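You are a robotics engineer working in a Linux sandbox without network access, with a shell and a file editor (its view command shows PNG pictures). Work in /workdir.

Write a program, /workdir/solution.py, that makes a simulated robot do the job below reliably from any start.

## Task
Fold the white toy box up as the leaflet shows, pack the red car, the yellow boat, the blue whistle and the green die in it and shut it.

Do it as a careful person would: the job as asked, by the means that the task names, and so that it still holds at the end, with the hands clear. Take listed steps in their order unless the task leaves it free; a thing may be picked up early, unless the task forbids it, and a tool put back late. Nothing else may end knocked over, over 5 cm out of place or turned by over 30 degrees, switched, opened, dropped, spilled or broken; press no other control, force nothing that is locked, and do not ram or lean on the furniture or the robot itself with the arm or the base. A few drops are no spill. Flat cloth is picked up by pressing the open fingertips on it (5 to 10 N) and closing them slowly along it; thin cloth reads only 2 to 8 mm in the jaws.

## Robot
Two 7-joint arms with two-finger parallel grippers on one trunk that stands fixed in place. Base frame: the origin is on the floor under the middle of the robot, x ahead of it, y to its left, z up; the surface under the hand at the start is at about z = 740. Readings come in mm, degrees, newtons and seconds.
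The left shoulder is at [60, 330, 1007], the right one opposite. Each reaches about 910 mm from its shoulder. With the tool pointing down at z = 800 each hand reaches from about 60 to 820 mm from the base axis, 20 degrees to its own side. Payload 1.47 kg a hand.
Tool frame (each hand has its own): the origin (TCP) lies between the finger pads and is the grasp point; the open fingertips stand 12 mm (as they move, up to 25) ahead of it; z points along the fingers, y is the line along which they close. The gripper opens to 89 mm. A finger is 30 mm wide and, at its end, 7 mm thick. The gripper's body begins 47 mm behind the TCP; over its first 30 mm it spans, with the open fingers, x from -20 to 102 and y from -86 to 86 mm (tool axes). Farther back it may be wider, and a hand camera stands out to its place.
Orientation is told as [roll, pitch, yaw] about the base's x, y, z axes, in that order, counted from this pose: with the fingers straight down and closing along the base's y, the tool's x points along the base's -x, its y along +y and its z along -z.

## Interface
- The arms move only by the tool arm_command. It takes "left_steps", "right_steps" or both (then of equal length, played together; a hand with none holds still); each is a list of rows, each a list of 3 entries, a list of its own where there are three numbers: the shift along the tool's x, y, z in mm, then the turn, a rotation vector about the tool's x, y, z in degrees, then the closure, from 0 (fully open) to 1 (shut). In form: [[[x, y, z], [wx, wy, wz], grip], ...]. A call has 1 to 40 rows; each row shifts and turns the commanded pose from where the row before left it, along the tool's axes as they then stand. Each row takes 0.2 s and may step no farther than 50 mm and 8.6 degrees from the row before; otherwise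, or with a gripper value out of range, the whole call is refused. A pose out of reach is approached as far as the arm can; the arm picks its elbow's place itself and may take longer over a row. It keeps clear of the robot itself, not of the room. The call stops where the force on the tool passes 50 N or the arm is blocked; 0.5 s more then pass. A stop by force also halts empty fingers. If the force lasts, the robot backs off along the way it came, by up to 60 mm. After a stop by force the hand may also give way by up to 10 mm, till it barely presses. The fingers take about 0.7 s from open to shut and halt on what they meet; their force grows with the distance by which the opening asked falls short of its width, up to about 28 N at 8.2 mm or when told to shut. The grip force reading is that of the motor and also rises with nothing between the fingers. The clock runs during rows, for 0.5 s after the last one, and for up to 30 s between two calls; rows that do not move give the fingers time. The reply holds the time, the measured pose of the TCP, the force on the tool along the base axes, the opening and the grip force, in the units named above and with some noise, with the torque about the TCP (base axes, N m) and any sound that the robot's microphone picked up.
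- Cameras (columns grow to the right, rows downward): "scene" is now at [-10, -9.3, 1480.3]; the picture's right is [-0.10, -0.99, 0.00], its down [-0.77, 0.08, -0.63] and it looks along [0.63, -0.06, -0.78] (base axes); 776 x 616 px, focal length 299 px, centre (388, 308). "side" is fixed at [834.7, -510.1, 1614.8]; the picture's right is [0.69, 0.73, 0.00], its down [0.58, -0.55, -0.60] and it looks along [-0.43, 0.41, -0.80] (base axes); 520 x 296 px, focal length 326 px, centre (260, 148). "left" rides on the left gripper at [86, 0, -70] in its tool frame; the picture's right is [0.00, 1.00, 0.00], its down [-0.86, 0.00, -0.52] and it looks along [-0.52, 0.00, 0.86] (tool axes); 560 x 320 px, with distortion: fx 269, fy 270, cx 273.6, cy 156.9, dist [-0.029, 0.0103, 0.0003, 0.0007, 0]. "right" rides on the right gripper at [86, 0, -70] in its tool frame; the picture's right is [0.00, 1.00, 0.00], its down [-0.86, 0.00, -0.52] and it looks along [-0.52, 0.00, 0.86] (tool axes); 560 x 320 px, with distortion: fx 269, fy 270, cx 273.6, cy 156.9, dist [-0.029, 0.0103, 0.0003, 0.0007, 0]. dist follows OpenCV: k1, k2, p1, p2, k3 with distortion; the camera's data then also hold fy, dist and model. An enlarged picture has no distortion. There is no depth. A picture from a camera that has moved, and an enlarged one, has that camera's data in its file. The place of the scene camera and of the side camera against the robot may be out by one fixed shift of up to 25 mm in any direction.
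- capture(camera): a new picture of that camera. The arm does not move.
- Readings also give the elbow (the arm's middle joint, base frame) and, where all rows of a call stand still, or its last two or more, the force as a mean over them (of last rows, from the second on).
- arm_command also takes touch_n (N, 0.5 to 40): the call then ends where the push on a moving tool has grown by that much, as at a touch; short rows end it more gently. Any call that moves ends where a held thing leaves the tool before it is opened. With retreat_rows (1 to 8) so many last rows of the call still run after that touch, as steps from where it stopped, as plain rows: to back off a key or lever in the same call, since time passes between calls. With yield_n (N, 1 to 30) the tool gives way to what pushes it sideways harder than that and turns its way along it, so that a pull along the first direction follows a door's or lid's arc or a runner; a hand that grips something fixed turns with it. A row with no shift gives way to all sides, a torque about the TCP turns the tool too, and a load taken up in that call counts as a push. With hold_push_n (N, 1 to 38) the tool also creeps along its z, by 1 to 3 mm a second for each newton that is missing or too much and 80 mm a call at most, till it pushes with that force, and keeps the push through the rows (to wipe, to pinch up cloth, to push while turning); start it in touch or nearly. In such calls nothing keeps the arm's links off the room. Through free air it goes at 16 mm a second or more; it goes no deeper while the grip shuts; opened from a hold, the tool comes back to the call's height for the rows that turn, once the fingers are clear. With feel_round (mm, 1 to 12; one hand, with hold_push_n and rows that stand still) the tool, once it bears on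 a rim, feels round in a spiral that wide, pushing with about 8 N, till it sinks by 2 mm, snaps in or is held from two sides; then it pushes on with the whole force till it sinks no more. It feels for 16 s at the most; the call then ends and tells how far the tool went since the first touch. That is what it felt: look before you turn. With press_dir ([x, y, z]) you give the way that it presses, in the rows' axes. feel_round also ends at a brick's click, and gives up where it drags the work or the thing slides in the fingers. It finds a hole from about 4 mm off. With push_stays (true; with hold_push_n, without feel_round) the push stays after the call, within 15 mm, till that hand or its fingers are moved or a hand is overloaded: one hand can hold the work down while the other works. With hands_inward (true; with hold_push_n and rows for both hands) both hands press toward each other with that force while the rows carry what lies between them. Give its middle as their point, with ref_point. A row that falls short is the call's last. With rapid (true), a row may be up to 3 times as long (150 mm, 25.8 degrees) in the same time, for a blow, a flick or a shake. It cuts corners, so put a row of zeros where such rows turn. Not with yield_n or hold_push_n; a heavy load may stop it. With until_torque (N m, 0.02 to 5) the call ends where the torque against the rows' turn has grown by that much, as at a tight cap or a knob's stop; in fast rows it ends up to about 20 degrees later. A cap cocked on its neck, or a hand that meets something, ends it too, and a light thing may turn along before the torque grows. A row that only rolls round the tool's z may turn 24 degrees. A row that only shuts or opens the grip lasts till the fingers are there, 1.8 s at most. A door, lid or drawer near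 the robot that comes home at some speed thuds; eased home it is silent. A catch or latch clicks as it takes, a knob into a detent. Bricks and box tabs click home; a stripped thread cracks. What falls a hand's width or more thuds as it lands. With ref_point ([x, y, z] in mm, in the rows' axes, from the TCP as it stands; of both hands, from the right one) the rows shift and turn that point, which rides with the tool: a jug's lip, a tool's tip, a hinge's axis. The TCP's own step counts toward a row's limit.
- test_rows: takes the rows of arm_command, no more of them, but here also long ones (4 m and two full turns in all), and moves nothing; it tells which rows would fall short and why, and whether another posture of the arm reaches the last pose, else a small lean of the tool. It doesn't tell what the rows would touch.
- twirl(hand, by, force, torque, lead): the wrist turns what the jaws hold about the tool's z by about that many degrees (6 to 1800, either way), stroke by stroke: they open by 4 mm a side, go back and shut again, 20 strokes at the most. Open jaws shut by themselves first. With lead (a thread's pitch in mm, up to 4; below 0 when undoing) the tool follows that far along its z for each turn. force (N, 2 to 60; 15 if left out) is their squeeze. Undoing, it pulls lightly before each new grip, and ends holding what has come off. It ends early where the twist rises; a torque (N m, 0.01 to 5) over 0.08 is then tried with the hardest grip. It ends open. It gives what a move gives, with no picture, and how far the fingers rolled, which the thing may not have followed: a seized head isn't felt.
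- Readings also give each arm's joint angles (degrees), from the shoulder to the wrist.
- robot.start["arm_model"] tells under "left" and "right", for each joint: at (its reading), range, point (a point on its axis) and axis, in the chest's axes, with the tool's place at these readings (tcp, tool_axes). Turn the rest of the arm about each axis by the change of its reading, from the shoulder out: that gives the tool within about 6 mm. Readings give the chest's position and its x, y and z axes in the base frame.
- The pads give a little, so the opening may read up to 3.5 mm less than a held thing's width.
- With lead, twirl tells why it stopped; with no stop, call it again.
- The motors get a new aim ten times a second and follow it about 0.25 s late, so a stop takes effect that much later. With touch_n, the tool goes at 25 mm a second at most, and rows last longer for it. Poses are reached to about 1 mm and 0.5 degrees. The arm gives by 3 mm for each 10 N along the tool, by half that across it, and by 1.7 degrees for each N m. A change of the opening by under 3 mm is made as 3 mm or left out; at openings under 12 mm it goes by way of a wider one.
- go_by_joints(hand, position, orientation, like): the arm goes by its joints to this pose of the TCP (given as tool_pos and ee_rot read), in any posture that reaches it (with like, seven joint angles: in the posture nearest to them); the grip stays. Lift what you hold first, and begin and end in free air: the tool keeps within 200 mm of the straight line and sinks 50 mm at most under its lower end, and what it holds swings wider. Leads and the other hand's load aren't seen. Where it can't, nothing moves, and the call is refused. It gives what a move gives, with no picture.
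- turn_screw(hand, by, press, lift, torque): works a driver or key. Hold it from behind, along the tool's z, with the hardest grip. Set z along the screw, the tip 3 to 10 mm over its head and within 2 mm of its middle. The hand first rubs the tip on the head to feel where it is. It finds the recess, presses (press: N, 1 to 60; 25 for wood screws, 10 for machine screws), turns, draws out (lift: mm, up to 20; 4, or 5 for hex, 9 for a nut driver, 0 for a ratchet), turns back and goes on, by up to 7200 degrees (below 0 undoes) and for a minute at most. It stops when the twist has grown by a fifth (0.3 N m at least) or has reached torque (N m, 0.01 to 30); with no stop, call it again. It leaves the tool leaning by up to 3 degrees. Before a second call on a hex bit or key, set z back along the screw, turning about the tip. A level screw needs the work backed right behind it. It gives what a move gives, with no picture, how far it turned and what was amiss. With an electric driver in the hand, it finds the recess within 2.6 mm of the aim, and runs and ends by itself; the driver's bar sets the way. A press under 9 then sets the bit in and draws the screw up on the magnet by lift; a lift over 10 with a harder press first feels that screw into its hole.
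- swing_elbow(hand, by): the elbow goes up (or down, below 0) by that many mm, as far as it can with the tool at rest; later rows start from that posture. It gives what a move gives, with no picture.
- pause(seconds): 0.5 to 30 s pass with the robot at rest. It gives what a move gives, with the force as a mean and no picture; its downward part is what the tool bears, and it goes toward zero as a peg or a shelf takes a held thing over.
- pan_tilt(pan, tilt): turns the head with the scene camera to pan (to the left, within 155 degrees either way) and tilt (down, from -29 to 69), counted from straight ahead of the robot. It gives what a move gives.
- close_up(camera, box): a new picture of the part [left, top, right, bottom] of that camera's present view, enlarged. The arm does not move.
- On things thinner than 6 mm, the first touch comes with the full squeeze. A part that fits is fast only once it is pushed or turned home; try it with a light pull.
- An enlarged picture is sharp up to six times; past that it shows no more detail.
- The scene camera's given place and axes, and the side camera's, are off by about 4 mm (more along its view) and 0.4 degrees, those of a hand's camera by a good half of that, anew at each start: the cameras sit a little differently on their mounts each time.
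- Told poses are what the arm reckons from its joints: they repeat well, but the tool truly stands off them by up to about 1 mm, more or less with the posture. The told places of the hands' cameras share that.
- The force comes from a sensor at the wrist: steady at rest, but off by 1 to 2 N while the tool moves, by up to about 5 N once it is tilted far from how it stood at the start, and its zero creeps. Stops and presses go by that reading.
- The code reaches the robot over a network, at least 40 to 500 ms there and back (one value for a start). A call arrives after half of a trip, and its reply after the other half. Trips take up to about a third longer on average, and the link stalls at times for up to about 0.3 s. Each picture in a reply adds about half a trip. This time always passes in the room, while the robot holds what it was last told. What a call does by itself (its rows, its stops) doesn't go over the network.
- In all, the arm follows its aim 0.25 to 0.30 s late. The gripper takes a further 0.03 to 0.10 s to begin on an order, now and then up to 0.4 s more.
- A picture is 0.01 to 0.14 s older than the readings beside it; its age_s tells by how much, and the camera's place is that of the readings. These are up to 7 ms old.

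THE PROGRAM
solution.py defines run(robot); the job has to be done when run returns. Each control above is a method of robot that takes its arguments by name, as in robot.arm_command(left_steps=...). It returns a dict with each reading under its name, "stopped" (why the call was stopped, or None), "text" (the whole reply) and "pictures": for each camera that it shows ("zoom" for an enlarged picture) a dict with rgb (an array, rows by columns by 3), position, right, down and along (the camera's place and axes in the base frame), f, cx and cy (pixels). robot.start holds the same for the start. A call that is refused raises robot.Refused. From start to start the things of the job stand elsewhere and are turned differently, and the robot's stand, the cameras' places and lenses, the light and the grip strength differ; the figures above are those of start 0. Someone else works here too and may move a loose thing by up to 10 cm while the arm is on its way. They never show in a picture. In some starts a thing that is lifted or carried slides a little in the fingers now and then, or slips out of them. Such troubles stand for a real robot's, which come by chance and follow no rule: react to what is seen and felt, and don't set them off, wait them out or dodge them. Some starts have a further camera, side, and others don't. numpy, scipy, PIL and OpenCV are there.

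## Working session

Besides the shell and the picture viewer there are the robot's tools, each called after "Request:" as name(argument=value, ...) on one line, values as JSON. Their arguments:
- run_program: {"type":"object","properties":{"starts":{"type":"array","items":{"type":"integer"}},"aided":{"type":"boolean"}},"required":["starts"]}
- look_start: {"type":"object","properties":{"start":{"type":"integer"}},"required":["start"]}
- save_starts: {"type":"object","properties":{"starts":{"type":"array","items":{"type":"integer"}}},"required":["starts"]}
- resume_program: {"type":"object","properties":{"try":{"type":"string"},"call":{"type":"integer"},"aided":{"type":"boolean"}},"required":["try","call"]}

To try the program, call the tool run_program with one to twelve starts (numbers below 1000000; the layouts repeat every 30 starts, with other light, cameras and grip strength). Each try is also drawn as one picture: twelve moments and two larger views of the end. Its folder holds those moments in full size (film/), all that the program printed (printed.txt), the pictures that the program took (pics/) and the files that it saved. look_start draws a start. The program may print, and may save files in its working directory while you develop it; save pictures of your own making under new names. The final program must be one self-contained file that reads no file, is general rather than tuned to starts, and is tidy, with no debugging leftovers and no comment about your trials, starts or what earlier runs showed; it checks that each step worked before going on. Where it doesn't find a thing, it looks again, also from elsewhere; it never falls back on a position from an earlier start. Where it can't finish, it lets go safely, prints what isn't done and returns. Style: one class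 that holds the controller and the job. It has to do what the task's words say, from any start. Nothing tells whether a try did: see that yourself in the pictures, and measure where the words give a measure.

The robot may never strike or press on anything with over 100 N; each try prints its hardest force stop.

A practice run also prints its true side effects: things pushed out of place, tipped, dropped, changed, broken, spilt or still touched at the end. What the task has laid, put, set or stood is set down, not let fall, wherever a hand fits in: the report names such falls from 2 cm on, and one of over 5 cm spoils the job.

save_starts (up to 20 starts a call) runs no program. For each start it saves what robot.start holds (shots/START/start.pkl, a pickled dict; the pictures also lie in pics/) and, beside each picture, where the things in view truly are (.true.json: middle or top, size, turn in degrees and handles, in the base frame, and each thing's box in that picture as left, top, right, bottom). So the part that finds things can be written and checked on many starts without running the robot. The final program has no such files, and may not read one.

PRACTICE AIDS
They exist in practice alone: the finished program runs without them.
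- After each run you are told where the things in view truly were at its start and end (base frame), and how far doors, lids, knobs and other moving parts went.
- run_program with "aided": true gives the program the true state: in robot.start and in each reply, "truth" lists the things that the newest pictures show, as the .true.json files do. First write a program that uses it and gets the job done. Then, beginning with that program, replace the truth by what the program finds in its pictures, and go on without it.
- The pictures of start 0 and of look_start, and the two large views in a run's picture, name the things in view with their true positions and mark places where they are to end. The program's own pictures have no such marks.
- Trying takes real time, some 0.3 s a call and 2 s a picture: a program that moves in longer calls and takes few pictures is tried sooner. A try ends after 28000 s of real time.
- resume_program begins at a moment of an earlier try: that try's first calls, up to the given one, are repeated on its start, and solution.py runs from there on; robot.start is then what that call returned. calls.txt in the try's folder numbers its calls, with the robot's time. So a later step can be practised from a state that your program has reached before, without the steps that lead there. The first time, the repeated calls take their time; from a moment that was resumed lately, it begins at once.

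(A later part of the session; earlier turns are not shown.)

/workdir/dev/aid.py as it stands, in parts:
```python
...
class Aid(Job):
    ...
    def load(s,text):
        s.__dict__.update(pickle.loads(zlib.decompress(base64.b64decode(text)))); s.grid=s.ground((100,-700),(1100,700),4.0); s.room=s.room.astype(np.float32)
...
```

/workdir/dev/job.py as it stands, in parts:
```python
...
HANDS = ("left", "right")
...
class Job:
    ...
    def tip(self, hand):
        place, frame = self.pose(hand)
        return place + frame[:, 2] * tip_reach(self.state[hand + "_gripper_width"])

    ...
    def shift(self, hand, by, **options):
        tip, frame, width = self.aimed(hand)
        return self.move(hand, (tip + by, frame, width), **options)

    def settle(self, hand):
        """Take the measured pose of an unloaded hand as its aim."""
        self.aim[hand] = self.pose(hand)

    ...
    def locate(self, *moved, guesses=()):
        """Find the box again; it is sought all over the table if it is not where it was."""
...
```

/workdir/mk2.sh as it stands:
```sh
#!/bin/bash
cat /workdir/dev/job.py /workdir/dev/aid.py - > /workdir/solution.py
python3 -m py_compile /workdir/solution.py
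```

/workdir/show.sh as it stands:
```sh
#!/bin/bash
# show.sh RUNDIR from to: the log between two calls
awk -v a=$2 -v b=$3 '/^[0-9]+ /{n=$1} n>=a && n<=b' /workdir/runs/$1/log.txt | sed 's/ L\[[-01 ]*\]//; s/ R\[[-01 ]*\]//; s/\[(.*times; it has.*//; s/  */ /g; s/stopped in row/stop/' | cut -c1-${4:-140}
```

```bash
cd /workdir && ./show.sh 061_start10 612 645 200 | sed "s/\[('hardest.*//; s/fw=.*in=[0-9]* //; s/flap=.*//"; echo; ./show.sh 061_start8 375 400 200 | sed "s/\[('hardest.*//; s/fw=.*in=[0-9]* //; s/flap=.*//"
```

```text
612 1018s l[-33. 38.2 16.9] w32.5 e228 
613 1019s l[-33.4 38. 101.7] w32.5 e250 
614 1021s l[-33.1 38.1 236.3] w32.5 e269 
615 1022s go_by_joints l[-111.7 -274.6 279.8] w32.5 e335 
 TOY 617 scene green die misfit 0.16 [483.5 2. ] err[2.5 2. 0. ]
STEP 15 at call 617, 1022s: see that all toys are still in the box
 TOY 619 scene red car misfit 0.13 [549.6 65.9] err[ 2.6 1.9 -1. ]
 TOY 621 scene yellow boat misfit 0.18 [477.4 59.1] err[-3.6 2.1 -3. ]
 TOY 623 scene blue whistle misfit 0.24 [547.6 11.5] err[-3.4 0.5 19. ]
 TOY 625 scene green die misfit 0.16 [482.3 2.3] err[1.3 2.3 0. ]
STEP 16 at call 625, 1022s: shut the lid
 SEE 626 scene 0.88 [515. 40.8 270.9] err[ 0. 2.8 -0.1] bw=91 lid=88 
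 SEE 626 scene 0.61 [514.8 40.3 270.8] err[-0.2 2.3 -0.2] bw=36 lid=56 
 SEE 626 scene 0.57 [514.8 40.3 270.8] err[-0.2 2.3 -0.2] bw=37 lid=25 
 SEE 626 scene 0.91 [514.8 40.4 270.6] err[-0.2 2.4 -0.4] bw=38 
 SEE 626 scene 0.91 [514.8 40.4 270.6] err[-0.2 2.4 -0.4] bw=38 
627 1029s go_by_joints l[ 20.2 -77.6 236.3] w32.5 e315 R[0 1 2] 
628 1032s l[ 19.1 -78.1 54. ] w0.0 e307 R[0 1 2] 
629 1033s l[ 19.4 -78.4 50.1] w0.0 e308 L[-3 1 16] 
630 1034s l[ 19.4 -78.1 50. ] w0.0 e308 L[-3 1 19] 
631 1037s go_by_joints r[-19.8 281. 237. ] w35.5 e335 L[-3 1 19] 
632 1040s r[-21.6 279.5 36.1] w0.0 e314 L[-3 1 19] R[0 0 2] 
633 1047s r[-19.9 -24.4 90. ] w0.0 e215 L[-3 4 18] R[-11 -11 29] 
Trying again: the right hand did not get there: 18 mm short
634 1050s r[-18.2 -23.8 90.5] w12.1 e216 L[-2 1 18] R[1 0 3] 
635 1051s r[-20.4 -18.5 131.9] w12.1 e225 L[-2 1 18] 
636 1052s r[-20.2 -19.1 219.4] w12.1 e237 L[-2 1 18] Rbe=90 Lbe=89 
637 1056s go_by_joints r[-118.2 352.8 280. ] w12.1 e334 L[-1 1 18] bw=44 
638 1057s l[ 19.1 -78.4 69. ] w0.0 e308 top=96 box[516 38 741] -179/0 
639 1059s l[ 19.4 -78.7 237. ] w0.0 e315 Rw=87 lid=36 
640 1061s go_by_joints l[-111.8 -274.3 279.9] w0.0 e336 
 SEE 641 scene 0.92 [515.7 41.2 270.8] err[-0.3 3.2 -0.2] bw=93 lid=86 
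 SEE 641 scene 0.64 [515.5 40.6 270.9] err[-0.5 2.6 -0.1] bw=51 lid=46 
 SEE 641 scene 0.65 [515.5 40.6 270.7] err[-0.5 2.6 -0.3] bw=44 lid=20 
 SEE 641 scene 0.58 [515.5 40.6 270.8] err[-0.5 2.6 -0.2] bw=43 lid=-6 
 SEE 641 scene 0.92 [515.7 41.2 270.8] err[-0.3 3.2 -0.2] bw=93 lid=86 
The box is folded, packed and shut.
ANGLES Rs=89.8 Ls=89.8 fw=89.5 top=95.6 in=83.6 bw=44.3 lid=36.0 

375 788s r[-85.6 -10.6 28.6] w24.0 e152 box[509 47 741] -179/0 
376 789s r[-86.2 -35.7 83.6] w24.0 e149 
377 790s r[-87.2 -34.7 232.1] w24.0 e158 
378 793s go_by_joints r[-111.8 359.9 280.4] w24.0 e334 
 SEE 379 scene 0.91 [508.2 47.2 270.9] err[-0.8 0.2 -0.1] bw=36 
STEP 11 at call 379, 793s: pack the red car
 TOY 381 scene red car misfit 0.23 [696.2 425.5] err[-6.8 -2.5 -0.7]
 SEE 382 scene 0.91 [508.2 47.3 270.8] err[-0.8 0.3 -0.2] bw=36 
 TOY 384 scene red car misfit 0.21 [696.2 425.5] err[-6.8 -2.5 -0.2]
385 801s go_by_joints l[ 187.3 -343.9 233.2] w0.0 e323 
386 804s l[ 187.9 -344.5 96.8] w51.9 e323 
 TOY 387 left red car misfit 0.19 [703.6 425.1] err[ 0.6 -2.9 -0.7]
388 806s l[ 199.7 -366.1 39.1] w51.9 e329 
389 808s l[ 202.5 -375.9 13.1] w51.9 e332 
390 810s l[ 203. -376.9 12.1] w20.9 e332 L[1 1 3] 
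391 814s l[ 41. -19.6 65. ] w17.6 e247 L[-1 1 4] box[501 9 741] -177/0 stop 18 (left hand): the force on the tool passed its limit 
Trying again: the left hand did not get there: stop 18 (left hand): the force on the tool passed its limit at 57 N (the readings are from after the stop); the commanded pose is now the measured one
392 815s l[ 40.9 -19.9 64.8] w17.6 e247 box[501 7 741] -177/0 stop 3 (left hand): the force on the tool changed by as much 
393 817s l[ 41. -20.3 65.1] w29.3 e247 
394 818s l[ 41. -20.5 150.3] w29.3 e263 
395 820s l[ 41.4 -21. 232.5] w29.3 e271 
396 823s go_by_joints l[-104.3 -268.4 280.7] w29.3 e335 lid=-1 
 TOY 398 scene red car misfit 0.17 [552.2 17.9] err[ 2.2 -0.1 -0.3]
STEP 12 at call 398, 823s: pack the yellow boat
 TOY 400 scene yellow boat misfit 0.39 [ 718.3 -182.4] err[-5.7 2.6 2.3]
 SEE 401 scene 0.21 [497.2 50.5 273.5] err[-3.8 43.5 0.5] bw=37 
 SEE 403 scene 0.94 [499.6 7.6 273.3] err[-1.4 0.6 0.3] bw=36 
 TOY 405 scene yellow boat misfit 0.38 [ 718.3 -182.5] err[-5.7 2.5 2.3]
```

```bash
cd /workdir && ./show.sh 061_start8 405 530 170 | sed "s/\[('hardest.*//; s/fw=.*in=[0-9]* //; s/flap=.*//"
```

```text
406 832s go_by_joints r[208.3 202.4 233.9] w24.0 e277 
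407 834s r[207.5 201.9 93. ] w49.9 e272 
 TOY 408 right yellow boat misfit 0.14 [ 724.1 -184.3] err[ 0.1 0.7 -4.3]
409 836s r[212.9 204.1 31.1] w49.9 e267 
410 838s r[212.5 203.9 2.6] w49.9 e266 
411 840s r[213.2 204.2 2.2] w25.5 e266 R[-1 -1 2] 
412 844s r[-32.6 -21.7 23.4] w25.5 e209 
413 846s r[-32.4 -21.9 4. ] w25.5 e203 stop 6 (right hand): the force on the tool changed by as muc 
414 848s r[-32.5 -21.9 4.6] w36.7 e203 
415 850s r[-32.8 -22.1 88.5] w36.7 e227 
416 852s r[-32.7 -22.1 232.5] w36.7 e253 
417 855s go_by_joints r[-117.8 314.5 279.9] w36.7 e335 
 TOY 419 scene yellow boat misfit 0.17 [461.5 26.9] err[-4.5 -0.1 -4. ]
STEP 13 at call 419, 855s: pack the blue whistle
 TOY 421 scene blue whistle misfit 0.18 [ 659.4 -276.2] err[-4.6 -2.2 27.2]
 SEE 422 scene 0.94 [499.5 7.6 273.3] err[-1.5 0.6 0.3] bw=36 
 TOY 424 scene blue whistle misfit 0.19 [ 659.4 -276.1] err[-4.6 -2.1 27.2]
425 862s go_by_joints r[142.3 292.1 233.5] w36.7 e313 
426 864s r[144.3 294.1 92.9] w48.0 e310 
 TOY 427 right blue whistle misfit 0.06 [ 661.6 -277.9] err[-2.4 -3.9 -1. ]
428 870s r[145.7 295. 30.3] w48.0 e369 
429 872s r[145.6 295.6 2.1] w48.0 e370 
430 874s r[146. 295.4 1.9] w24.0 e370 R[-1 -1 3] 
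431 878s r[32.7 32.9 21.9] w24.0 e279 
432 880s r[33.7 33.3 3.7] w24.0 e276 R[-2 -3 12] box[501 8 741] -177/0 
433 883s r[33.3 33.4 4.4] w36.1 e276 
434 885s r[33.3 32.5 83.8] w36.1 e285 
435 886s r[ 32.8 32. 231.3] w36.1 e289 
436 889s go_by_joints r[-118.1 314.7 279.7] w36.1 e334 
 TOY 438 scene blue whistle misfit 0.18 [531.2 -20.5] err[-3.8 -2.5 1. ]
STEP 14 at call 438, 889s: pack the green die
 TOY 440 scene green die misfit 0.25 [487.9 438.3] err[-1.1 -2.7 80.3]
 SEE 441 scene 0.94 [499.7 7.6 273.3] err[-1.3 -0.4 0.3] bw=36 
 TOY 443 scene green die misfit 0.26 [487.9 438.2] err[-1.1 -2.8 80.3]
444 894s go_by_joints l[ 11.1 -394. 232.2] w29.3 e317 
445 896s l[ 10.8 -394.2 94.9] w43.1 e334 
 TOY 446 left green die misfit 0.24 [486.9 441.4] err[ -2.1 0.4 -14.3]
447 899s l[ 11.8 -422.7 39.5] w43.1 e350 
448 901s l[ 12.3 -434.8 13.4] w43.1 e358 
449 902s l[ 12.8 -435.3 13.7] w22.0 e357 L[0 0 2] 
450 908s l[-26.5 44.8 54.1] w20.0 e244 L[1 0 2] top=93 in=86 box[518 -96 741] -159/0 stop 25 (left hand): the force on the tool passed its limit 
Trying again: the left hand did not get there: stop 25 (left hand): the force on the tool passed its limit at 50 N (the readings are from after the stop); the commanded p
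451 909s l[-26.2 44.5 54.2] w20.0 e245 stop 2 (left hand): the force on the tool changed by as much 
452 911s l[-26.2 44.5 54.5] w31.9 e244 
453 912s l[-26.6 43.4 138.8] w31.9 e258 
454 914s l[-26.7 43.6 231.8] w31.9 e265 
455 917s go_by_joints l[ -82.5 -311.7 279.8] w31.9 e334 
 TOY 457 scene green die misfit 0.23 [449.4 91.5] err[ 2.4 -0.5 -89. ]
 SEE 458 scene 0.24 [495.7 10.9 269.5] err[-22.3 106.9 -21.5] bw=36 
 SEE 460 scene 0.85 [517.6 -96.2 291.2] err[-0.4 -0.2 0.2] bw=35 
 TOY 462 scene green die misfit 0.23 [449.4 91.5] err[ 2.4 -0.5 -89. ]
463 926s go_by_joints l[ 3.6 -199.7 230. ] w31.9 e310 
464 928s l[ 5. -199. 92.9] w44.0 e287 
 TOY 465 left green die misfit 0.20 [445.6 86.5] err[ -1.4 -5.5 -89. ]
466 930s l[ -1. -196. 30.9] w44.0 e265 
467 932s l[ -0.4 -195.6 3.2] w44.0 e256 
468 933s l[ -0.5 -195.6 1.6] w20.0 e256 
469 937s l[-30. 38.3 23.2] w20.0 e155 
470 939s l[-29.7 38.4 3.1] w20.0 e150 L[0 1 3] 
471 940s l[-29.6 38.5 2. ] w31.9 e150 L[2 0 2] box[517 -96 741] -159/0 
472 942s l[-30.6 38.1 86.5] w31.9 e164 
473 944s l[-30.2 38.1 228.5] w31.9 e170 
474 947s go_by_joints l[ 37.7 -424.9 280.8] w31.9 e334 
 TOY 476 scene green die misfit 0.21 [ 503.9 -138.2] err[-0.1 -0.2 68. ]
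STEP 15 at call 476, 947s: see that all toys are still in the box
 TOY 478 scene red car misfit 0.23 [561.1 -67.7] err[2.1 0.3 0.1]
 TOY 480 scene yellow boat misfit 0.23 [472.4 -84.2] err[-3.6 0.8 4.4]
 TOY 482 scene blue whistle misfit 0.24 [ 553.4 -110.9] err[-2.6 -2.9 26.8]
 TOY 484 scene green die misfit 0.21 [ 503.8 -137.9] err[-0.2 0.1 68. ]
STEP 16 at call 484, 947s: shut the lid
 SEE 485 scene 0.73 [517.2 -96.1 291.4] err[ 0.2 -0.1 0.4] bw=93 lid=86 
 SEE 485 scene 0.50 [517.1 -96.6 291.2] err[ 0.1 -0.6 0.2] bw=35 lid=63 
 SEE 485 scene 0.84 [517.1 -96.5 291.2] err[ 0.1 -0.5 0.2] bw=34 
 SEE 485 scene 0.85 [517. -96.4 291.2] err[-0. -0.4 0.2] bw=34 
 SEE 485 scene 0.85 [517. -96.4 291.2] err[-0. -0.4 0.2] bw=34 
486 958s go_by_joints l[ 20.2 -77.5 230.2] w31.9 e286 
487 960s l[ 19.8 -78.3 53.4] w0.0 e243 
488 962s l[ 19.7 -77. 50.6] w0.0 e243 L[-2 1 18] fw=90 box[517 -97 741] -159/0 
489 964s go_by_joints r[-19.6 280.6 229.6] w36.1 e332 L[-2 1 18] box[518 -97 741] -159/0 
490 967s r[-20.9 280.2 35.9] w0.0 e378 L[-2 1 18] 
491 975s r[-20.5 -23.3 72.1] w0.0 e286 L[-1 1 17] 
492 977s l[ 19.6 -77.7 68.6] w0.0 e247 
493 979s l[ 20.3 -77.9 229.4] w0.0 e287 
494 982s go_by_joints l[ 39.3 -425.2 280. ] w0.0 e335 
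495 984s r[-20.4 -41.3 55.6] w0.0 e273 
496 986s r[-20.1 -41.2 50.9] w0.0 e271 R[-3 -2 8] lid=92 
497 1002s pause R[-1 -2 7] 
498 1004s r[-20.2 -41.5 72.4] w0.0 e276 lid=89 
499 1010s pause 
500 1011s r[-20. -40.6 229.7] w0.0 e294 
501 1014s go_by_joints r[-187.5 160.5 279.7] w0.0 e334 bw=88 Rbe=90 Lbe=90 
 SEE 502 scene 0.84 [518.2 -96.3 291.1] err[ 0.2 -0.3 0.1] bw=87 lid=90 
 SEE 502 scene 0.42 [518.4 -96.6 291.1] err[ 0.4 -0.6 0.1] bw=49 lid=52 
 SEE 502 scene 0.40 [518.4 -96.6 291.1] err[ 0.4 -0.6 0.1] bw=41 lid=23 
 SEE 502 scene 0.45 [ 522.9 -100.2 289.6] err[ 4.9 -4.2 -1.4] bw=28 
 SEE 502 scene 0.84 [518.2 -96.3 291.1] err[ 0.2 -0.3 0.1] bw=87 lid=90 
503 1018s go_by_joints r[ -0.2 -52.3 144.1] w0.0 e280 
504 1020s r[ 0.8 -52.1 75.2] w0.0 e272 
505 1023s r[ 1.2 -52.6 49.5] w0.0 e268 R[-1 -1 5] lid=94 
506 1038s pause R[-1 -1 5] box[519 -96 741] -159/0 
507 1041s r[ 0.6 -51.7 71.7] w0.0 e272 
508 1046s pause 
509 1048s r[ -0.3 -51.5 144.7] w0.0 e282 
510 1050s go_by_joints r[-189.4 160.7 280.3] w0.0 e332 
 SEE 511 scene 0.83 [518.2 -96.4 291.1] err[ 0.2 -0.4 0.1] bw=87 lid=88 
 SEE 511 scene 0.42 [518.3 -96.6 291.1] err[ 0.3 -0.6 0.1] bw=50 lid=49 
 SEE 511 scene 0.46 [518.3 -96.6 291.1] err[ 0.3 -0.6 0.1] bw=40 lid=23 
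 SEE 511 scene 0.50 [518.3 -96.6 291.1] err[ 0.3 -0.6 0.1] bw=36 
 SEE 511 scene 0.83 [518.2 -96.4 291.1] err[ 0.2 -0.4 0.1] bw=87 lid=88 
512 1054s go_by_joints r[ -0.8 -51.4 148. ] w0.0 e282 
513 1057s r[ 0.3 -52.9 75. ] w0.0 e273 
514 1059s r[ 1.4 -53. 49.4] w0.0 e268 R[-2 -1 5] lid=94 box[519 -96 741] -159/0 
515 1075s pause R[0 0 5] 
516 1077s r[ 0.9 -52.8 72.1] w0.0 e272 lid=89 
517 1083s pause 
518 1084s r[ 0. -52.3 147.4] w0.0 e282 
519 1087s go_by_joints r[-187.4 160.1 280.6] w0.0 e330 
 SEE 520 scene 0.83 [518.4 -96.4 291.1] err[-0.6 -0.4 0.1] bw=87 lid=90 
 SEE 520 scene 0.43 [518.5 -96.7 291.1] err[-0.5 -0.7 0.1] bw=49 lid=50 
 SEE 520 scene 0.47 [518.5 -96.7 291.1] err[-0.5 -0.7 0.1] bw=39 lid=22 
 SEE 520 scene 0.51 [518.5 -96.7 291.1] err[-0.5 -0.7 0.1] bw=35 
 SEE 520 scene 0.83 [518.4 -96.4 291.1] err[-0.6 -0.4 0.1] bw=87 lid=90 
521 1092s go_by_joints r[ 0.1 -51.6 144.9] w0.0 e283 
522 1095s r[ -0.6 -52.4 75.3] w0.0 e274 
523 1097s r[ 0.6 -52.7 49.5] w0.0 e269 R[-1 -1 5] lid=95 
524 1113s pause R[-1 0 5] 
525 1116s r[ -0.4 -52.2 71.9] w0.0 e273 lid=90 box[519 -97 741] -159/0 
526 1121s pause 
527 1123s r[ 0.2 -52.1 145.5] w0.0 e282 
528 1125s go_by_joints r[-187.9 159.3 280. ] w0.0 e335 
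 SEE 529 scene 0.83 [518.4 -96.6 291.1] err[-0.6 0.4 0.1] bw=87 lid=90 
 SEE 529 scene 0.44 [518.5 -96.9 291.1] err[-0.5 0.1 0.1] bw=50 lid=49 
 SEE 529 scene 0.49 [518.5 -96.9 291.1] err[-0.5 0.1 0.1] bw=39 lid=22 
 SEE 529 scene 0.52 [518.5 -96.9 291.1] err[-0.5 0.1 0.1] bw=36 
 SEE 529 scene 0.83 [518.4 -96.6 291.1] err[-0.6 0.4 0.1] bw=87 lid=90 
Could not shut the lid: the lid is not shut
STEP 16 at call 529, 1125s: shut the lid
 SEE 530 scene 0.83 [518.4 -96.6 291.1] err[-0.6 0.4 0.1] bw=87 lid=90 
 SEE 530 scene 0.44 [518.5 -96.9 291.1] err[-0.5 0.1 0.1] bw=48 lid=50 
 SEE 530 scene 0.49 [518.5 -96.9 291.1] err[-0.5 0.1 0.1] bw=39 lid=21 
 SEE 530 scene 0.53 [518.5 -96.9 291.1] err[-0.5 0.1 0.1] bw=36 
 SEE 530 scene 0.83 [518.4 -96.6 291.1] err[-0.6 0.4 0.1] bw=87 lid=90 
```

```bash
cd /workdir && ./show.sh 061_start3 400 490 170 | sed "s/\[('hardest.*//; s/fw=.*in=[0-9]* //; s/flap=.*//" | head -120
```

```text
407 717s go_by_joints r[140.4 334.3 232.7] w23.9 e315 
408 719s r[141.9 333.2 92.6] w50.0 e314 
 TOY 409 right yellow boat misfit 0.15 [ 664.7 -279.3] err[1.7 4.7 6.3]
410 721s r[146.5 330.9 31.3] w50.0 e313 
411 723s r[146.2 330.8 2.9] w50.0 e313 
412 724s r[146.4 330.8 1.2] w25.6 e313 
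413 727s r[156.4 37.8 72.5] w0.0 e208 stop 15 (right hand): the held thing left the tool; the comm 
414 730s r[-31.6 -22.7 24. ] w0.0 e199 
Trying again: the toy slipped out
415 731s r[-31.8 -22.5 23.1] w12.0 e199 
416 733s r[-31.6 -21.8 83.3] w12.0 e213 
417 735s r[-31.1 -22.8 230.9] w12.0 e230 
418 737s go_by_joints r[-119. 363.7 280.1] w12.0 e334 
 TOY 420 scene yellow boat misfit 0.70 [631.8 -37.9] err[ 4.8 8.1 -59.8]
 TOY 421 scene yellow boat misfit 2.19 [502.8 367. ] err[-124.2 413. 36.1]
422 740s go_by_joints r[171.8 352.8 260.7] w12.0 e323 
423 741s r[173. 352.8 259.2] w0.0 e323 
 TOY 424 right yellow boat misfit 0.18 [629.4 -54.7] err[ 2.4 -8.7 2.4]
425 744s go_by_joints r[-119.3 364.8 280.5] w0.0 e333 
 SEE 426 scene 0.94 [517.4 51.7 270.2] err[0.4 0.7 0.2] bw=36 
 TOY 428 scene yellow boat misfit 0.69 [631.6 -37.9] err[ 4.6 8.1 -59.8]
 TOY 429 scene yellow boat misfit 2.20 [502.7 366.8] err[-124.3 412.8 33.6]
430 747s go_by_joints r[173.5 152.4 260.4] w0.0 e261 
431 748s r[173.6 152.2 260.4] w0.0 e262 
 TOY 432 right yellow boat misfit 0.08 [629.7 -49.4] err[ 2.7 -3.4 1.8]
433 751s go_by_joints r[-118.7 364.9 280.3] w0.0 e334 
434 754s go_by_joints r[111.5 102.1 233.4] w0.0 e239 
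435 756s r[112.4 102. 92.6] w50.0 e234 
 TOY 436 right yellow boat misfit 0.13 [627.2 -47.4] err[ 0.2 -1.4 7. ]
437 759s r[110.1 99.4 30.9] w50.0 e228 box[517 53 741] -179/0 
438 761s r[110.6 99.1 11.1] w50.0 e226 lid=-2 bw=19 box[514 54 741] -179/0 stop 6 (right hand): the force on the tool changed by as muc 
Trying again: a finger met something beside the yellow boat
439 761s r[109.9 99.4 11.3] w50.0 e226 box[514 54 741] -180/0 
440 763s r[110. 99.2 70.7] w50.0 e233 
441 764s r[109.4 99.9 231.1] w50.0 e241 
442 767s go_by_joints r[-118.7 365.1 280.4] w50.0 e334 
 TOY 444 scene yellow boat misfit 0.33 [625.2 -43.4] err[-1.8 2.6 -4.3]
 SEE 445 scene 0.62 [514.2 54.3 270.6] err[0.2 0.3 0.6] bw=36 
 TOY 447 scene yellow boat misfit 0.33 [625.3 -43.4] err[-1.7 2.6 -4.3]
448 770s go_by_joints r[110. 99.5 233.2] w50.0 e238 
449 773s r[110.3 97.7 92.7] w50.0 e233 
 TOY 450 right yellow boat misfit 0.13 [626.7 -47.5] err[-0.3 -1.5 0.7]
451 775s r[112.1 101.9 30.2] w50.0 e229 
452 777s r[113.6 102.1 8.9] w50.0 e227 bw=18 box[513 55 741] -179/0 stop 6 (right hand): the force on the tool changed by as muc 
Trying again: a finger met something beside the yellow boat
453 778s r[112.4 102.2 9. ] w50.0 e227 box[512 55 741] -180/0 
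454 779s r[112. 102. 68.3] w50.0 e234 
455 782s r[111.9 101.6 232.7] w50.0 e243 
456 785s go_by_joints r[-117.5 367. 280.2] w50.0 e335 
 TOY 458 scene yellow boat misfit 0.34 [623.9 -44.5] err[-3.1 1.5 -4.3]
 SEE 459 scene 0.62 [512.1 55.1 270.6] err[0.1 0.1 0.6] bw=36 
 SEE 461 scene 0.62 [512.1 55.1 270.6] err[0.1 0.1 0.6] bw=36 
 SEE 463 scene 0.62 [512. 55.1 270.6] err[0. 0.1 0.6] bw=36 
Trying again: the box cannot be made out
 TOY 466 scene yellow boat misfit 0.31 [623.5 -44.9] err[-3.5 1.1 -5.5]
 SEE 467 scene 0.62 [512.1 55.1 270.6] err[0.1 0.1 0.6] bw=36 
 TOY 469 scene yellow boat misfit 0.31 [623.5 -44.7] err[-3.5 1.3 -4.3]
470 793s go_by_joints r[110.3 102.2 233.3] w50.0 e240 
471 796s r[109.5 99.1 94. ] w50.0 e234 
 TOY 472 right yellow boat misfit 0.13 [626.6 -47.6] err[-0.4 -1.6 7. ]
473 798s r[112.8 101.8 31.5] w50.0 e231 
474 800s r[114.8 102.6 8.5] w50.0 e230 R[ 1 -2 7] bw=14 box[512 55 741] -179/0 
475 801s r[112.6 101.6 1.1] w25.6 e229 R[0 1 2] bw=8 box[512 55 741] -180/0 
476 807s r[-32.4 -23.1 25.5] w0.0 e207 R[ 0 -1 2] stop 29 (right hand): the held thing left the tool; the comm 
477 808s r[-31.5 -23.1 25.4] w0.0 e207 R[0 0 3] 
Trying again: the toy slipped out
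478 809s r[-30.7 -21.7 25.2] w12.0 e207 R[ 0 -1 5] 
479 810s r[-31.8 -21.7 83.1] w12.0 e220 
480 812s r[-32.8 -22.1 230.9] w12.0 e235 
481 814s go_by_joints r[-117. 367.9 279.9] w12.0 e330 
 TOY 483 scene yellow boat misfit 0.69 [483.9 59.2] err[5.9 1.2 0.6]
 TOY 484 scene yellow boat misfit 2.16 [502.6 366.9] err[ 24.6 308.9 3.1]
485 817s go_by_joints r[178.1 158. 261.1] w12.0 e262 
486 819s r[177. 156.3 259.6] w0.0 e261 
 TOY 487 right yellow boat misfit 0.09 [482.1 57.3] err[ 4.1 -0.7 -7.6]
488 821s go_by_joints r[-116.4 367.6 280. ] w0.0 e334 
STEP 13 at call 488, 821s: pack the blue whistle
 TOY 490 scene blue whistle misfit 0.12 [ 510. -349.3] err[ 5. -3.3 0.9]
 SEE 491 scene 0.59 [512.4 54.8 270.6] err[ 0.4 -0.2 0.6] bw=36 
 SEE 493 scene 0.59 [512.3 54.8 270.6] err[ 0.3 -0.2 0.6] bw=36 
 SEE 495 scene 0.58 [512.3 54.8 270.7] err[ 0.3 -0.2 0.7] bw=36 
Trying again: the box cannot be made out
 TOY 498 scene blue whistle misfit 0.13 [ 510.2 -349.3] err[ 5.2 -3.3 0.7]
 SEE 499 scene 0.59 [512.4 54.8 270.6] err[ 0.4 -0.2 0.6] bw=36 
 SEE 501 scene 0.59 [512.3 54.8 270.6] err[ 0.3 -0.2 0.6] bw=36 
 SEE 503 scene 0.59 [512.3 54.8 270.6] err[ 0.3 -0.2 0.6] bw=36 
Trying again: the box cannot be made out
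 TOY 506 scene blue whistle misfit 0.13 [ 510.8 -349.4] err[ 5.8 -3.4 0.7]
 SEE 507 scene 0.59 [512.4 54.8 270.6] err[ 0.4 -0.2 0.6] bw=36 
 SEE 509 scene 0.59 [512.3 54.8 270.6] err[ 0.3 -0.2 0.6] bw=36 
 SEE 511 scene 0.59 [512.3 54.8 270.7] err[ 0.3 -0.2 0.7] bw=36 
Trying again: the box cannot be made out
 TOY 514 scene blue whistle misfit 0.12 [ 510.2 -349.3] err[ 5.2 -3.3 0.7]
 SEE 515 scene 0.59 [512.3 54.8 270.6] err[ 0.3 -0.2 0.6] bw=36 
 SEE 517 scene 0.58 [512.4 54.8 270.6] err[ 0.4 -0.2 0.6] bw=36 
 SEE 519 scene 0.59 [512.4 54.8 270.6] err[ 0.4 -0.2 0.6] bw=36 
Trying again: the box cannot be made out
 TOY 522 scene blue whistle misfit 0.12 [ 510.5 -349.3] err[ 5.5 -3.3 1.1]
 SEE 523 scene 0.58 [512.4 54.8 270.6] err[ 0.4 -0.2 0.6] bw=36 
 SEE 525 scene 0.59 [512.3 54.8 270.7] err[ 0.3 -0.2 0.7] bw=36 
 SEE 527 scene 0.59 [512.3 54.8 270.7] err[ 0.3 -0.2 0.7] bw=36 
Trying again: the box cannot be made out
 TOY 530 scene blue whistle misfit 0.11 [ 510.5 -349.4] err[ 5.5 -3.4 2.4]
 SEE 531 scene 0.59 [512.3 54.8 270.6] err[ 0.3 -0.2 0.6] bw=36 
 SEE 533 scene 0.58 [512.3 54.8 270.6] err[ 0.3 -0.2 0.6] bw=36 
 SEE 535 scene 0.59 [512.3 54.8 270.6] err[ 0.3 -0.2 0.6] bw=36 
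Trying again: the box cannot be made out
 TOY 538 scene blue whistle misfit 0.13 [ 510.7 -349.4] err[ 5.7 -3.4 0.7]
Could not pack the blue whistle: the blue whistle is not in the box
STEP 13 at call 538, 821s: pack the blue whistle
 TOY 540 scene blue whistle misfit 0.13 [ 510.6 -349.4] err[ 5.6 -3.4 0.9]
 SEE 541 scene 0.59 [512.3 54.8 270.7] err[ 0.3 -0.2 0.7] bw=36 
 SEE 543 scene 0.59 [512.3 54.8 270.6] err[ 0.3 -0.2 0.6] bw=36 
 SEE 545 scene 0.59 [512.3 54.8 270.7] err[ 0.3 -0.2 0.7] bw=36 
Trying again: the box cannot be made out
 TOY 548 scene blue whistle misfit 0.12 [ 509.9 -349.2] err[ 4.9 -3.2 0.6]
 SEE 549 scene 0.59 [512.4 54.8 270.6] err[ 0.4 -0.2 0.6] bw=36 
 SEE 551 scene 0.59 [512.3 54.8 270.6] err[ 0.3 -0.2 0.6] bw=36 
 SEE 553 scene 0.58 [512.3 54.8 270.6] err[ 0.3 -0.2 0.6] bw=36 
Trying again: the box cannot be made out
```

```bash
cd /workdir && ./show.sh 061_start11 268 305 190 | sed "s/\[('hardest.*//; s/fw=.*in=[0-9]* //; s/flap=.*//" | head -70; grep -l "left the tool" runs/0[56]*/log.txt | xargs grep -c "left the tool"
```

```text
268 527s l[ 25.8 -70.7 23.1] w15.1 e83 L[1 1 4] top=40 box[514 55 741] -180/0 
269 531s l[ 25.4 -70.9 17.4] w6.8 e82 L[-1 2 12] bw=-0 in=124 top=54 box[514 52 741] -179/0 
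270 535s l[ 25.4 -71.1 15.1] w7.9 e83 L[-9 3 38] Rs=89 in=104 top=74 Ls=89 
271 539s l[ 25.1 -69.9 13.6] w10.1 e88 L[-9 2 36] 
272 542s l[ 25.1 -69.1 15. ] w16.0 e82 L[-1 -1 5] in=89 top=90 box[513 51 741] -179/0 [('heard', 'click, click')]
273 545s l[ 24.6 -67.7 13.2] w22.0 e86 L[-8 0 31] box[514 51 741] -179/0 
274 546s l[ 23.8 -70.1 50.2] w22.0 e106 box[513 51 741] -179/0 
275 548s l[ 24.6 -69.1 126.7] w22.0 e174 
276 551s go_by_joints l[-100.5 -265. 280.7] w22.0 e334 
 SEE 277 scene 0.90 [513.1 51. 270.8] err[ 0.1 0. -0.2] ns=90 nfe=90 nbe=90 fs=90 ffe=90 fbe=90
 SEE 277 scene 0.90 [513.1 51. 270.8] err[ 0.1 0. -0.2] ns=90 nfe=90 nbe=90 fs=90 ffe=90 fbe=90
STEP 6 at call 277, 551s: fold up the back wall and lid
 SEE 278 scene 0.91 [512.9 51.1 270.8] err[-0.1 0.1 -0.2] ns=91 nfe=89 nbe=89 fs=90 ffe=89 fbe=89
 SEE 279 scene 0.91 [512.8 51.2 270.8] err[-0.2 0.2 -0.2] ns=91 nfe=89 nbe=89 fs=90 ffe=89 fbe=89
280 559s go_by_joints r[-85.9 -32. 139.7] w0.0 e147 
281 562s r[-86. -34.4 78.1] w30.1 e137 
282 564s r[-86.2 -11. 28.2] w30.1 e141 
283 565s r[-86.4 -11.1 28.2] w2.0 e141 box[513 52 741] -179/0 
284 569s r[-86.9 38.2 80.4] w2.9 e281 Rbe=89 Rs=90 bw=10 Lbe=88 box[513 9 742] -178/1 
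285 570s r[-85.8 44.5 82.9] w0.0 e285 bw=12 box[513 9 741] -178/0 stop 1 (right hand): the held thing left the tool; the comma 
286 571s r[-86. 54.3 85.5] w0.0 e292 
287 573s r[-86.2 69.8 87.5] w0.0 e300 lid=-1 
288 574s r[-86.5 83.9 86.8] w0.0 e309 
289 575s r[-85.4 99.8 83.8] w0.0 e321 
290 588s pause 
291 592s r[-85.9 29.5 75.9] w0.0 e270 
292 593s r[-86.1 29.2 75.5] w23.9 e270 
293 594s r[-86.4 47.2 132.1] w23.9 e291 
294 596s r[-86.5 47.4 223.9] w23.9 e307 
295 598s go_by_joints r[-118.1 363.7 280.6] w23.9 e334 
 SEE 296 scene 0.35 [507.8 40.1 272.3] tilt=39 bw=10 ns=91 nfe=89 nbe=90 fs=90 ffe=89 fbe=89
 SEE 298 scene 0.44 [509.7 1.8 275.2] err[-3.3 -7.2 3.2] tilt=4 bw=7 ns=91 nfe=89 nbe=89 fs=91 ffe=89 fbe=89
 SEE 300 scene 0.45 [509.6 1.5 275.3] err[-3.4 -7.5 3.3] tilt=4 bw=7 ns=91 nfe=89 nbe=89 fs=91 ffe=89 fbe=89
Could not fold up the back wall and lid: the box cannot be made out
STEP 6 at call 301, 598s: fold up the back wall and lid
 SEE 302 scene 0.28 [509.9 44.2 272.3] tilt=42 ns=90 nfe=89 nbe=89 fs=90 ffe=89 fbe=89
 SEE 304 scene 0.17 [506.5 -10.3 280.5] tilt=44 ns=91 nfe=89 nbe=89 fs=90 ffe=89 fbe=89
 SEE 306 scene 0.18 [507. -11.2 280.4] tilt=43 ns=91 nfe=89 nbe=89 fs=90 ffe=89 fbe=89
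Could not fold up the back wall and lid: the box cannot be made out
STEP 6 at call 307, 598s: fold up the back wall and lid
 SEE 308 scene 0.28 [509.9 44.2 272.3] tilt=42 ns=90 nfe=89 nbe=89 fs=90 ffe=89 fbe=89
 SEE 310 scene 0.17 [507. -10.8 280.4] tilt=44 ns=91 nfe=89 nbe=89 fs=90 ffe=89 fbe=89
 SEE 312 scene 0.17 [506.7 -10.8 280.5] tilt=43 ns=91 nfe=89 nbe=89 fs=90 ffe=89 fbe=89
Could not fold up the back wall and lid: the box cannot be made out
Not done: fold up the back wall and lid; fold the lid's flap; fold the near wing; fold the far wing; stand the box on its floor; pack the red car; pack the yellow boat; pack the blue whistle
ANGLES Rs=89.7 Ls=89.3 fw=89.5 top=89.8 in=89.4 bw=11.6 lid=-1.1 
runs/052_start4/log.txt:2
runs/054_start4/log.txt:3
runs/059_start0/log.txt:1
runs/059_start2/log.txt:3
runs/059_start5/log.txt:2
runs/059_start6/log.txt:1
runs/061_start1/log.txt:2
runs/061_start10/log.txt:1
runs/061_start11/log.txt:3
runs/061_start13/log.txt:1
runs/061_start15/log.txt:2
runs/061_start17/log.txt:2
runs/061_start19/log.txt:3
runs/061_start3/log.txt:4
runs/061_start5/log.txt:1
runs/061_start7/log.txt:2
runs/061_start8/log.txt:1
runs/061_start9/log.txt:2
```

```bash
cd /workdir && (./show.sh 061_start13 88 150 150; echo ......; ./show.sh 061_start13 388 424 150; echo ....;  ./show.sh 061_start13 612 628 150) | sed "s/\[('hardest.*//; s/fw=.*in=[0-9]* //; s/ns=.*//" | grep -v TOY
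```

```text
89 113s go_by_joints r[-157.6 19.3 140.6] w32.8 e275 L[-5 2 36] 
90 115s r[-157.2 20.7 3. ] w0.0 e260 L[-5 2 36] 
91 116s r[-157.4 21.1 -1. ] w0.0 e261 L[-5 2 36] 
92 117s r[-157.3 21.1 -1. ] w0.0 e261 L[-5 2 36] R[ 0 -2 4] 
93 118s r[-152.8 20.8 -1. ] w0.0 e261 L[-1 1 4] R[-1 0 2] box[417 -34 741] -160/0 stop 3 (right hand): the force on the tool passed its limit 
94 119s r[-157.6 20.2 2.9] w0.0 e261 L[-2 1 5] box[418 -35 741] -160/0 
95 120s r[-157.6 20.8 -1.2] w0.0 e262 L[-2 0 5] 
96 121s r[-157.6 20.6 -1.2] w0.0 e261 L[-1 0 5] R[-1 -2 5] 
97 122s r[-157.6 20.7 -1.2] w0.0 e261 L[-1 0 5] R[-1 -2 5] 
98 124s r[-144.9 20.9 -1. ] w0.0 e264 L[2 1 4] R[-8 -4 8] box[425 -33 741] -161/0 
99 125s r[-142.8 20.8 0.1] w0.0 e264 L[2 1 4] R[-4 -1 0] Rs=1 box[428 -32 741] -161/0 
100 127s r[-137.7 20.8 9.9] w0.0 e262 L[2 0 4] 
101 128s r[-157. 19.5 3.2] w0.0 e263 L[1 0 5] box[428 -33 741] -161/0 
102 129s r[-157.4 19.7 -0.8] w0.0 e264 L[0 1 5] 
103 130s r[-157.1 19.8 -1. ] w0.0 e264 L[1 1 5] R[-1 0 4] 
104 131s r[-155. 20.2 -1.1] w0.0 e264 L[0 0 2] stop 3 (right hand): the force on the tool passed its limit 
105 132s r[-157.5 20.2 3.2] w0.0 e263 L[0 0 2] 
106 133s r[-157.4 20.1 -0.6] w0.0 e264 L[0 0 2] 
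107 134s r[-157.3 19.9 -1.2] w0.0 e264 L[0 0 2] R[-1 0 2] 
108 136s r[-141.6 19.9 -1.3] w0.0 e268 L[0 0 2] R[-7 -5 14] box[429 -33 741] -161/0 
109 137s r[-138.4 20.3 0.3] w0.0 e268 box[433 -33 741] -162/0 
110 139s r[-157.1 19.6 3.5] w0.0 e268 
Trying again: a panel keeps slipping off the finger
111 140s r[-157. 20. 2.9] w12.1 e267 L[0 0 2] 
112 141s r[-157. 20.1 62.8] w12.1 e274 L[0 0 2] 
113 142s r[-157.9 19.9 140.3] w12.1 e284 
114 144s go_by_joints r[-112.5 256.7 280.1] w12.1 e334 box[433 -34 741] -162/0 
115 145s l[ 50.3 -40.8 17.9] w0.0 e289 
116 147s l[ 50.6 -41.2 139.5] w0.0 e301 
117 148s go_by_joints l[ 105.4 -332.3 280. ] w0.0 e334 
 SEE 118 scene 0.99 [433.6 -34. 288.5] err[ 0.6 -0. 0.5] 
119 154s go_by_joints l[ 50.2 -39.9 139.5] w0.0 e297 
120 156s l[ 50.2 -39.9 9. ] w0.0 e234 
121 158s l[ 50.1 -41.1 1.8] w0.0 e233 L[-3 2 27] 
122 159s l[ 50.1 -41.1 1.8] w0.0 e234 L[-3 2 35] 
 SEE 123 scene 0.98 [433.7 -34. 288.5] err[0.7 0. 0.5] 
124 161s go_by_joints r[-157.6 19.2 140.2] w12.1 e288 L[-3 1 35] 
125 163s r[-157.3 20.7 2.5] w0.0 e287 L[-4 1 34] 
126 164s r[-157.9 20.5 -0.5] w0.0 e290 L[-3 1 34] 
127 165s r[-157.7 20.4 -0.8] w0.0 e290 L[-2 0 33] R[-2 0 4] 
128 166s r[-154.1 21.3 -0.7] w0.0 e292 L[-2 1 6] box[434 -34 741] -162/0 stop 3 (right hand): the force on the tool passed its limit 
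129 168s r[-157.2 19.8 2.8] w0.0 e286 L[-1 1 5] 
130 168s r[-157.8 20. -0.9] w0.0 e290 L[-1 1 5] 
131 169s r[-157.7 19.9 -1. ] w0.0 e290 L[-1 1 5] R[-2 -2 6] 
132 170s r[-157.7 19.9 -1. ] w0.0 e290 L[-1 0 5] 
133 173s r[-145.5 20.6 -0.8] w0.0 e300 L[2 1 4] R[-7 -4 8] box[442 -33 741] -162/0 
134 173s r[-143. 20.8 0.1] w0.0 e301 L[2 1 5] R[-4 -2 0] box[444 -32 741] -162/0 
135 174s r[-141. 20.8 2.7] w0.0 e300 L[2 1 4] R[-4 -2 0] Rs=4 box[446 -32 741] -162/0 
136 176s r[-135.4 19.7 12.5] w0.0 e293 L[2 1 5] Rs=1 box[447 -32 741] -163/0 
137 177s r[-157.2 20.4 3.7] w0.0 e284 L[0 1 6] 
138 178s r[-157.7 20.7 -0.6] w0.0 e288 L[1 0 5] 
139 179s r[-157.6 20.8 -0.8] w0.0 e288 L[0 1 5] R[-1 -2 5] 
140 180s r[-154.3 20.3 -0.7] w0.0 e291 L[1 0 3] stop 3 (right hand): the force on the tool passed its limit 
141 181s r[-157.7 20. 2.9] w0.0 e285 L[0 0 2] box[447 -32 741] -162/0 
142 182s r[-157.1 20.2 -0.9] w0.0 e289 L[0 0 2] R[-1 0 4] box[447 -32 741] -163/0 
143 185s r[-136.5 20.5 -0.9] w0.0 e307 R[-7 -4 10] box[451 -32 741] -163/0 
144 186s r[-132. 21. 1.1] w0.0 e308 L[1 0 2] R[-2 -1 0] Rs=2 box[456 -32 741] -164/0 
145 187s r[-156.8 19.4 2.9] w0.0 e283 L[0 0 2] 
Trying again: a panel keeps slipping off the finger
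146 188s r[-156.9 19.5 2.3] w12.1 e283 L[0 0 2] 
147 189s r[-157.1 19.2 63.1] w12.1 e276 L[0 0 2] 
148 190s r[-157.2 19.5 140.2] w12.1 e284 L[0 0 2] 
149 192s go_by_joints r[-120.4 254.6 279.9] w12.1 e334 L[-1 0 2] 
150 194s l[ 51.5 -40.8 17.4] w0.0 e241 
......
388 666s go_by_joints r[ 13.3 363.7 279.3] w0.0 e334 L[-4 4 35] 
389 668s l[ -0.1 164.2 22.1] w0.0 e198 box[381 34 786] -179/39 
390 670s l[ -0.4 164.6 217.6] w0.0 e278 
391 672s go_by_joints l[ 23.8 -263.3 278.5] w0.0 e334 
 SEE 392 scene 0.92 [380.5 50.3 271.1] tilt=39 flap=87 
STEP 8 at call 392, 672s: fold the near wing
 SEE 393 scene 0.92 [380.6 50.1 271.1] tilt=39 flap=87 
394 679s go_by_joints l[ 45.1 167.4 216.6] w0.0 e250 
395 682s l[ 45.5 168.3 8.2] w0.0 e171 
396 684s l[ 44.6 167.8 1.6] w0.0 e172 L[-4 2 29] Lbe=86 box[381 34 787] -179/40 
397 684s l[ 44.6 167.8 1.6] w0.0 e173 L[-4 3 35] box[381 33 788] -179/40 
 SEE 398 scene 0.87 [380.7 50. 271.1] tilt=40 flap=87 
399 687s go_by_joints r[-145.6 212.1 218.8] w0.0 e368 L[-5 4 36] bw=40 
400 690s r[-146.3 212. 3.1] w0.0 e318 L[-5 3 37] 
401 691s r[-146. 212.6 -0.5] w0.0 e315 L[-5 4 37] 
402 692s r[-146. 212.4 -0.7] w0.0 e315 L[-5 3 36] 
403 693s r[-142.7 212.3 -1. ] w0.0 e314 L[-1 2 4] R[-1 0 2] box[381 34 787] -179/39 stop 3 (right hand): the force on the tool passed its limit 
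404 695s r[-147.2 212. 2.9] w0.0 e317 L[-1 2 4] 
405 696s r[-147.4 211.9 -0.6] w0.0 e315 L[-1 1 4] 
406 697s r[-147.1 212.2 -0.7] w0.0 e315 L[0 1 4] R[0 1 2] 
407 699s r[-134.9 213.3 -0.4] w0.0 e310 L[2 0 3] R[-7 -1 6] bw=37 box[384 36 785] -178/37 
408 700s r[-132. 213.4 -0.6] w0.0 e309 L[2 0 3] R[-3 -1 0] box[386 37 784] -177/36 
409 701s r[-130.3 213.6 2.1] w0.0 e310 L[1 0 4] R[-2 -1 0] Rw=2 
410 702s r[-125.3 213. 12.3] w0.0 e313 L[1 0 4] box[386 36 784] -177/36 
411 703s r[-146.6 211.8 3.2] w0.0 e318 L[1 0 4] 
412 704s r[-146.7 211.9 -0.8] w0.0 e315 L[1 0 4] 
413 705s r[-146.6 211.9 -0.9] w0.0 e315 L[1 0 4] R[ 0 -1 3] 
414 708s r[-127.1 212.9 -0.7] w0.0 e307 L[2 0 4] R[-8 -2 8] Rw=1 bw=36 box[387 37 783] -176/36 
415 708s r[-124. 213.3 -0.7] w0.0 e307 L[2 0 4] R[-3 -1 0] box[388 37 783] -176/35 
416 709s r[-122.3 213.6 2.2] w0.0 e307 L[2 0 4] R[-4 -1 0] Rw=2 box[388 37 783] -175/35 
417 711s r[-116.9 211.7 12.5] w0.0 e311 L[2 0 4] 
418 712s r[-146.8 212.4 3.4] w0.0 e318 L[2 0 4] 
419 713s r[-146.1 212.5 -0.5] w0.0 e315 L[2 0 4] 
420 714s r[-146.7 212.3 -0.8] w0.0 e315 L[2 0 4] R[ 1 -1 2] 
421 715s r[-140.9 213.1 -0.8] w0.0 e313 L[1 0 2] stop 3 (right hand): the force on the tool passed its limit 
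422 716s r[-146.3 211.9 3.6] w0.0 e318 L[0 0 2] 
Trying again: a panel keeps slipping off the finger
423 718s r[-146.3 211.9 3. ] w12.1 e318 
424 719s r[-146.2 211.8 63.1] w12.1 e351 
....
612 998s r[-143. 211.8 14.8] w0.0 e297 L[-1 0 35] Rw=87 
613 1000s r[-142.1 212.2 209.9] w0.0 e262 L[-2 -1 34] 
614 1002s go_by_joints r[-155.6 343.6 280. ] w0.0 e334 L[-1 -1 35] 
615 1004s l[ 45.2 167.7 22.2] w0.0 e182 box[416 52 782] -157/35 
616 1005s l[ 46.3 167. 211. ] w0.0 e240 
617 1007s go_by_joints l[ 86.4 -235.6 280.2] w0.0 e334 
 SEE 618 scene 0.89 [410.9 63.9 292.9] tilt=35 flap=87 
STEP 9 at call 618, 1007s: fold the far wing
 SEE 619 scene 0.89 [410.7 63.9 292.9] tilt=35 flap=87 
620 1013s go_by_joints l[-45.5 167.9 211.2] w0.0 e255 
621 1015s l[-44.7 168.7 7.7] w0.0 e162 
622 1017s l[-44.5 168.4 1.8] w0.0 e161 L[-1 -1 30] Rbe=87 bw=36 box[417 51 783] -157/36 
623 1018s l[-44.5 168.5 1.6] w0.0 e161 L[-2 -1 36] 
 SEE 624 scene 0.91 [410.7 63.8 292.9] tilt=36 flap=87 
625 1021s go_by_joints r[146.5 210.5 212.9] w0.0 e251 L[-2 -1 36] 
626 1023s r[153.7 210.2 14.7] w0.0 e236 L[ 0 -2 35] R[-8 0 15] box[417 51 784] -157/36 
Trying again: the right hand did not get there: 13 mm short
627 1024s r[152.7 210.4 12.4] w12.1 e236 L[ 0 -1 35] R[-8 0 14] box[417 51 784] -157/37 
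628 1026s r[146.4 213.4 61.6] w12.1 e242 L[-1 -1 36] 
```

```bash
cd /workdir && cat mk3.sh; sed -n 88,95p runs/061_start13/calls.txt | cut -c1-300; ./show.sh 061_start13 31 92 150 | grep -v TOY | tail -12; ./mk3.sh runs/061_start13 01 <<'EOF'
def body(j):
    j.load(STATE)
    for h in HANDS: j.settle(h)
    j.width={'left':0.0,'right':0.0}
    print(j.state['right_joint angles'], j.state['right_elbow'], j.tip('right'))
    j.locate()
    for i in range(16):
        j.shift('right', j.across*0.7, speed=5, loose=50)
        print(j.state['right_force'], j.state['right_ft_torque'], j.state['right_ee_rot'], j.tip('right'))
EOF
```

```text
#!/bin/bash
# mk3.sh runs/DIR NN  <<body : like mk2.sh, with the saved state of step NN as STATE
( cat /workdir/dev/job.py /workdir/dev/aid.py; echo "STATE='$(cat /workdir/$1/state$2.txt)'"; cat - ) > /workdir/solution.py
python3 -m py_compile /workdir/solution.py
88 110.5 s close_up
89 112.8 s go_by_joints
90 115.0 s arm_command
91 116.0 s arm_command
92 116.8 s arm_command
93 118.0 s arm_command
94 119.2 s arm_command
95 120.2 s arm_command
79 98s l[ 218.4 -259. 139.3] w39.6 e322 
80 99s go_by_joints l[ 105.6 -332.3 280.4] w39.6 e334 
 SEE 83 scene 0.99 [416.6 -34.6 290.3] err[ 0.6 -0.6 0.3] 
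84 106s go_by_joints l[ 50.3 -40.5 139.6] w39.6 e302 
85 108s l[ 49.4 -39. 8.6] w0.0 e281 
86 110s l[ 48.8 -40.4 1.6] w0.0 e288 L[-3 0 28] 
87 110s l[ 48.8 -40.5 1.4] w0.0 e290 L[-5 2 37] 
 SEE 88 scene 0.99 [416.7 -34.6 290.3] err[ 0.7 -0.6 0.3] 
89 113s go_by_joints r[-157.6 19.3 140.6] w32.8 e275 L[-5 2 36] 
90 115s r[-157.2 20.7 3. ] w0.0 e260 L[-5 2 36] 
91 116s r[-157.4 21.1 -1. ] w0.0 e261 L[-5 2 36] 
92 117s r[-157.3 21.1 -1. ] w0.0 e261 L[-5 2 36] R[ 0 -2 4] 
```

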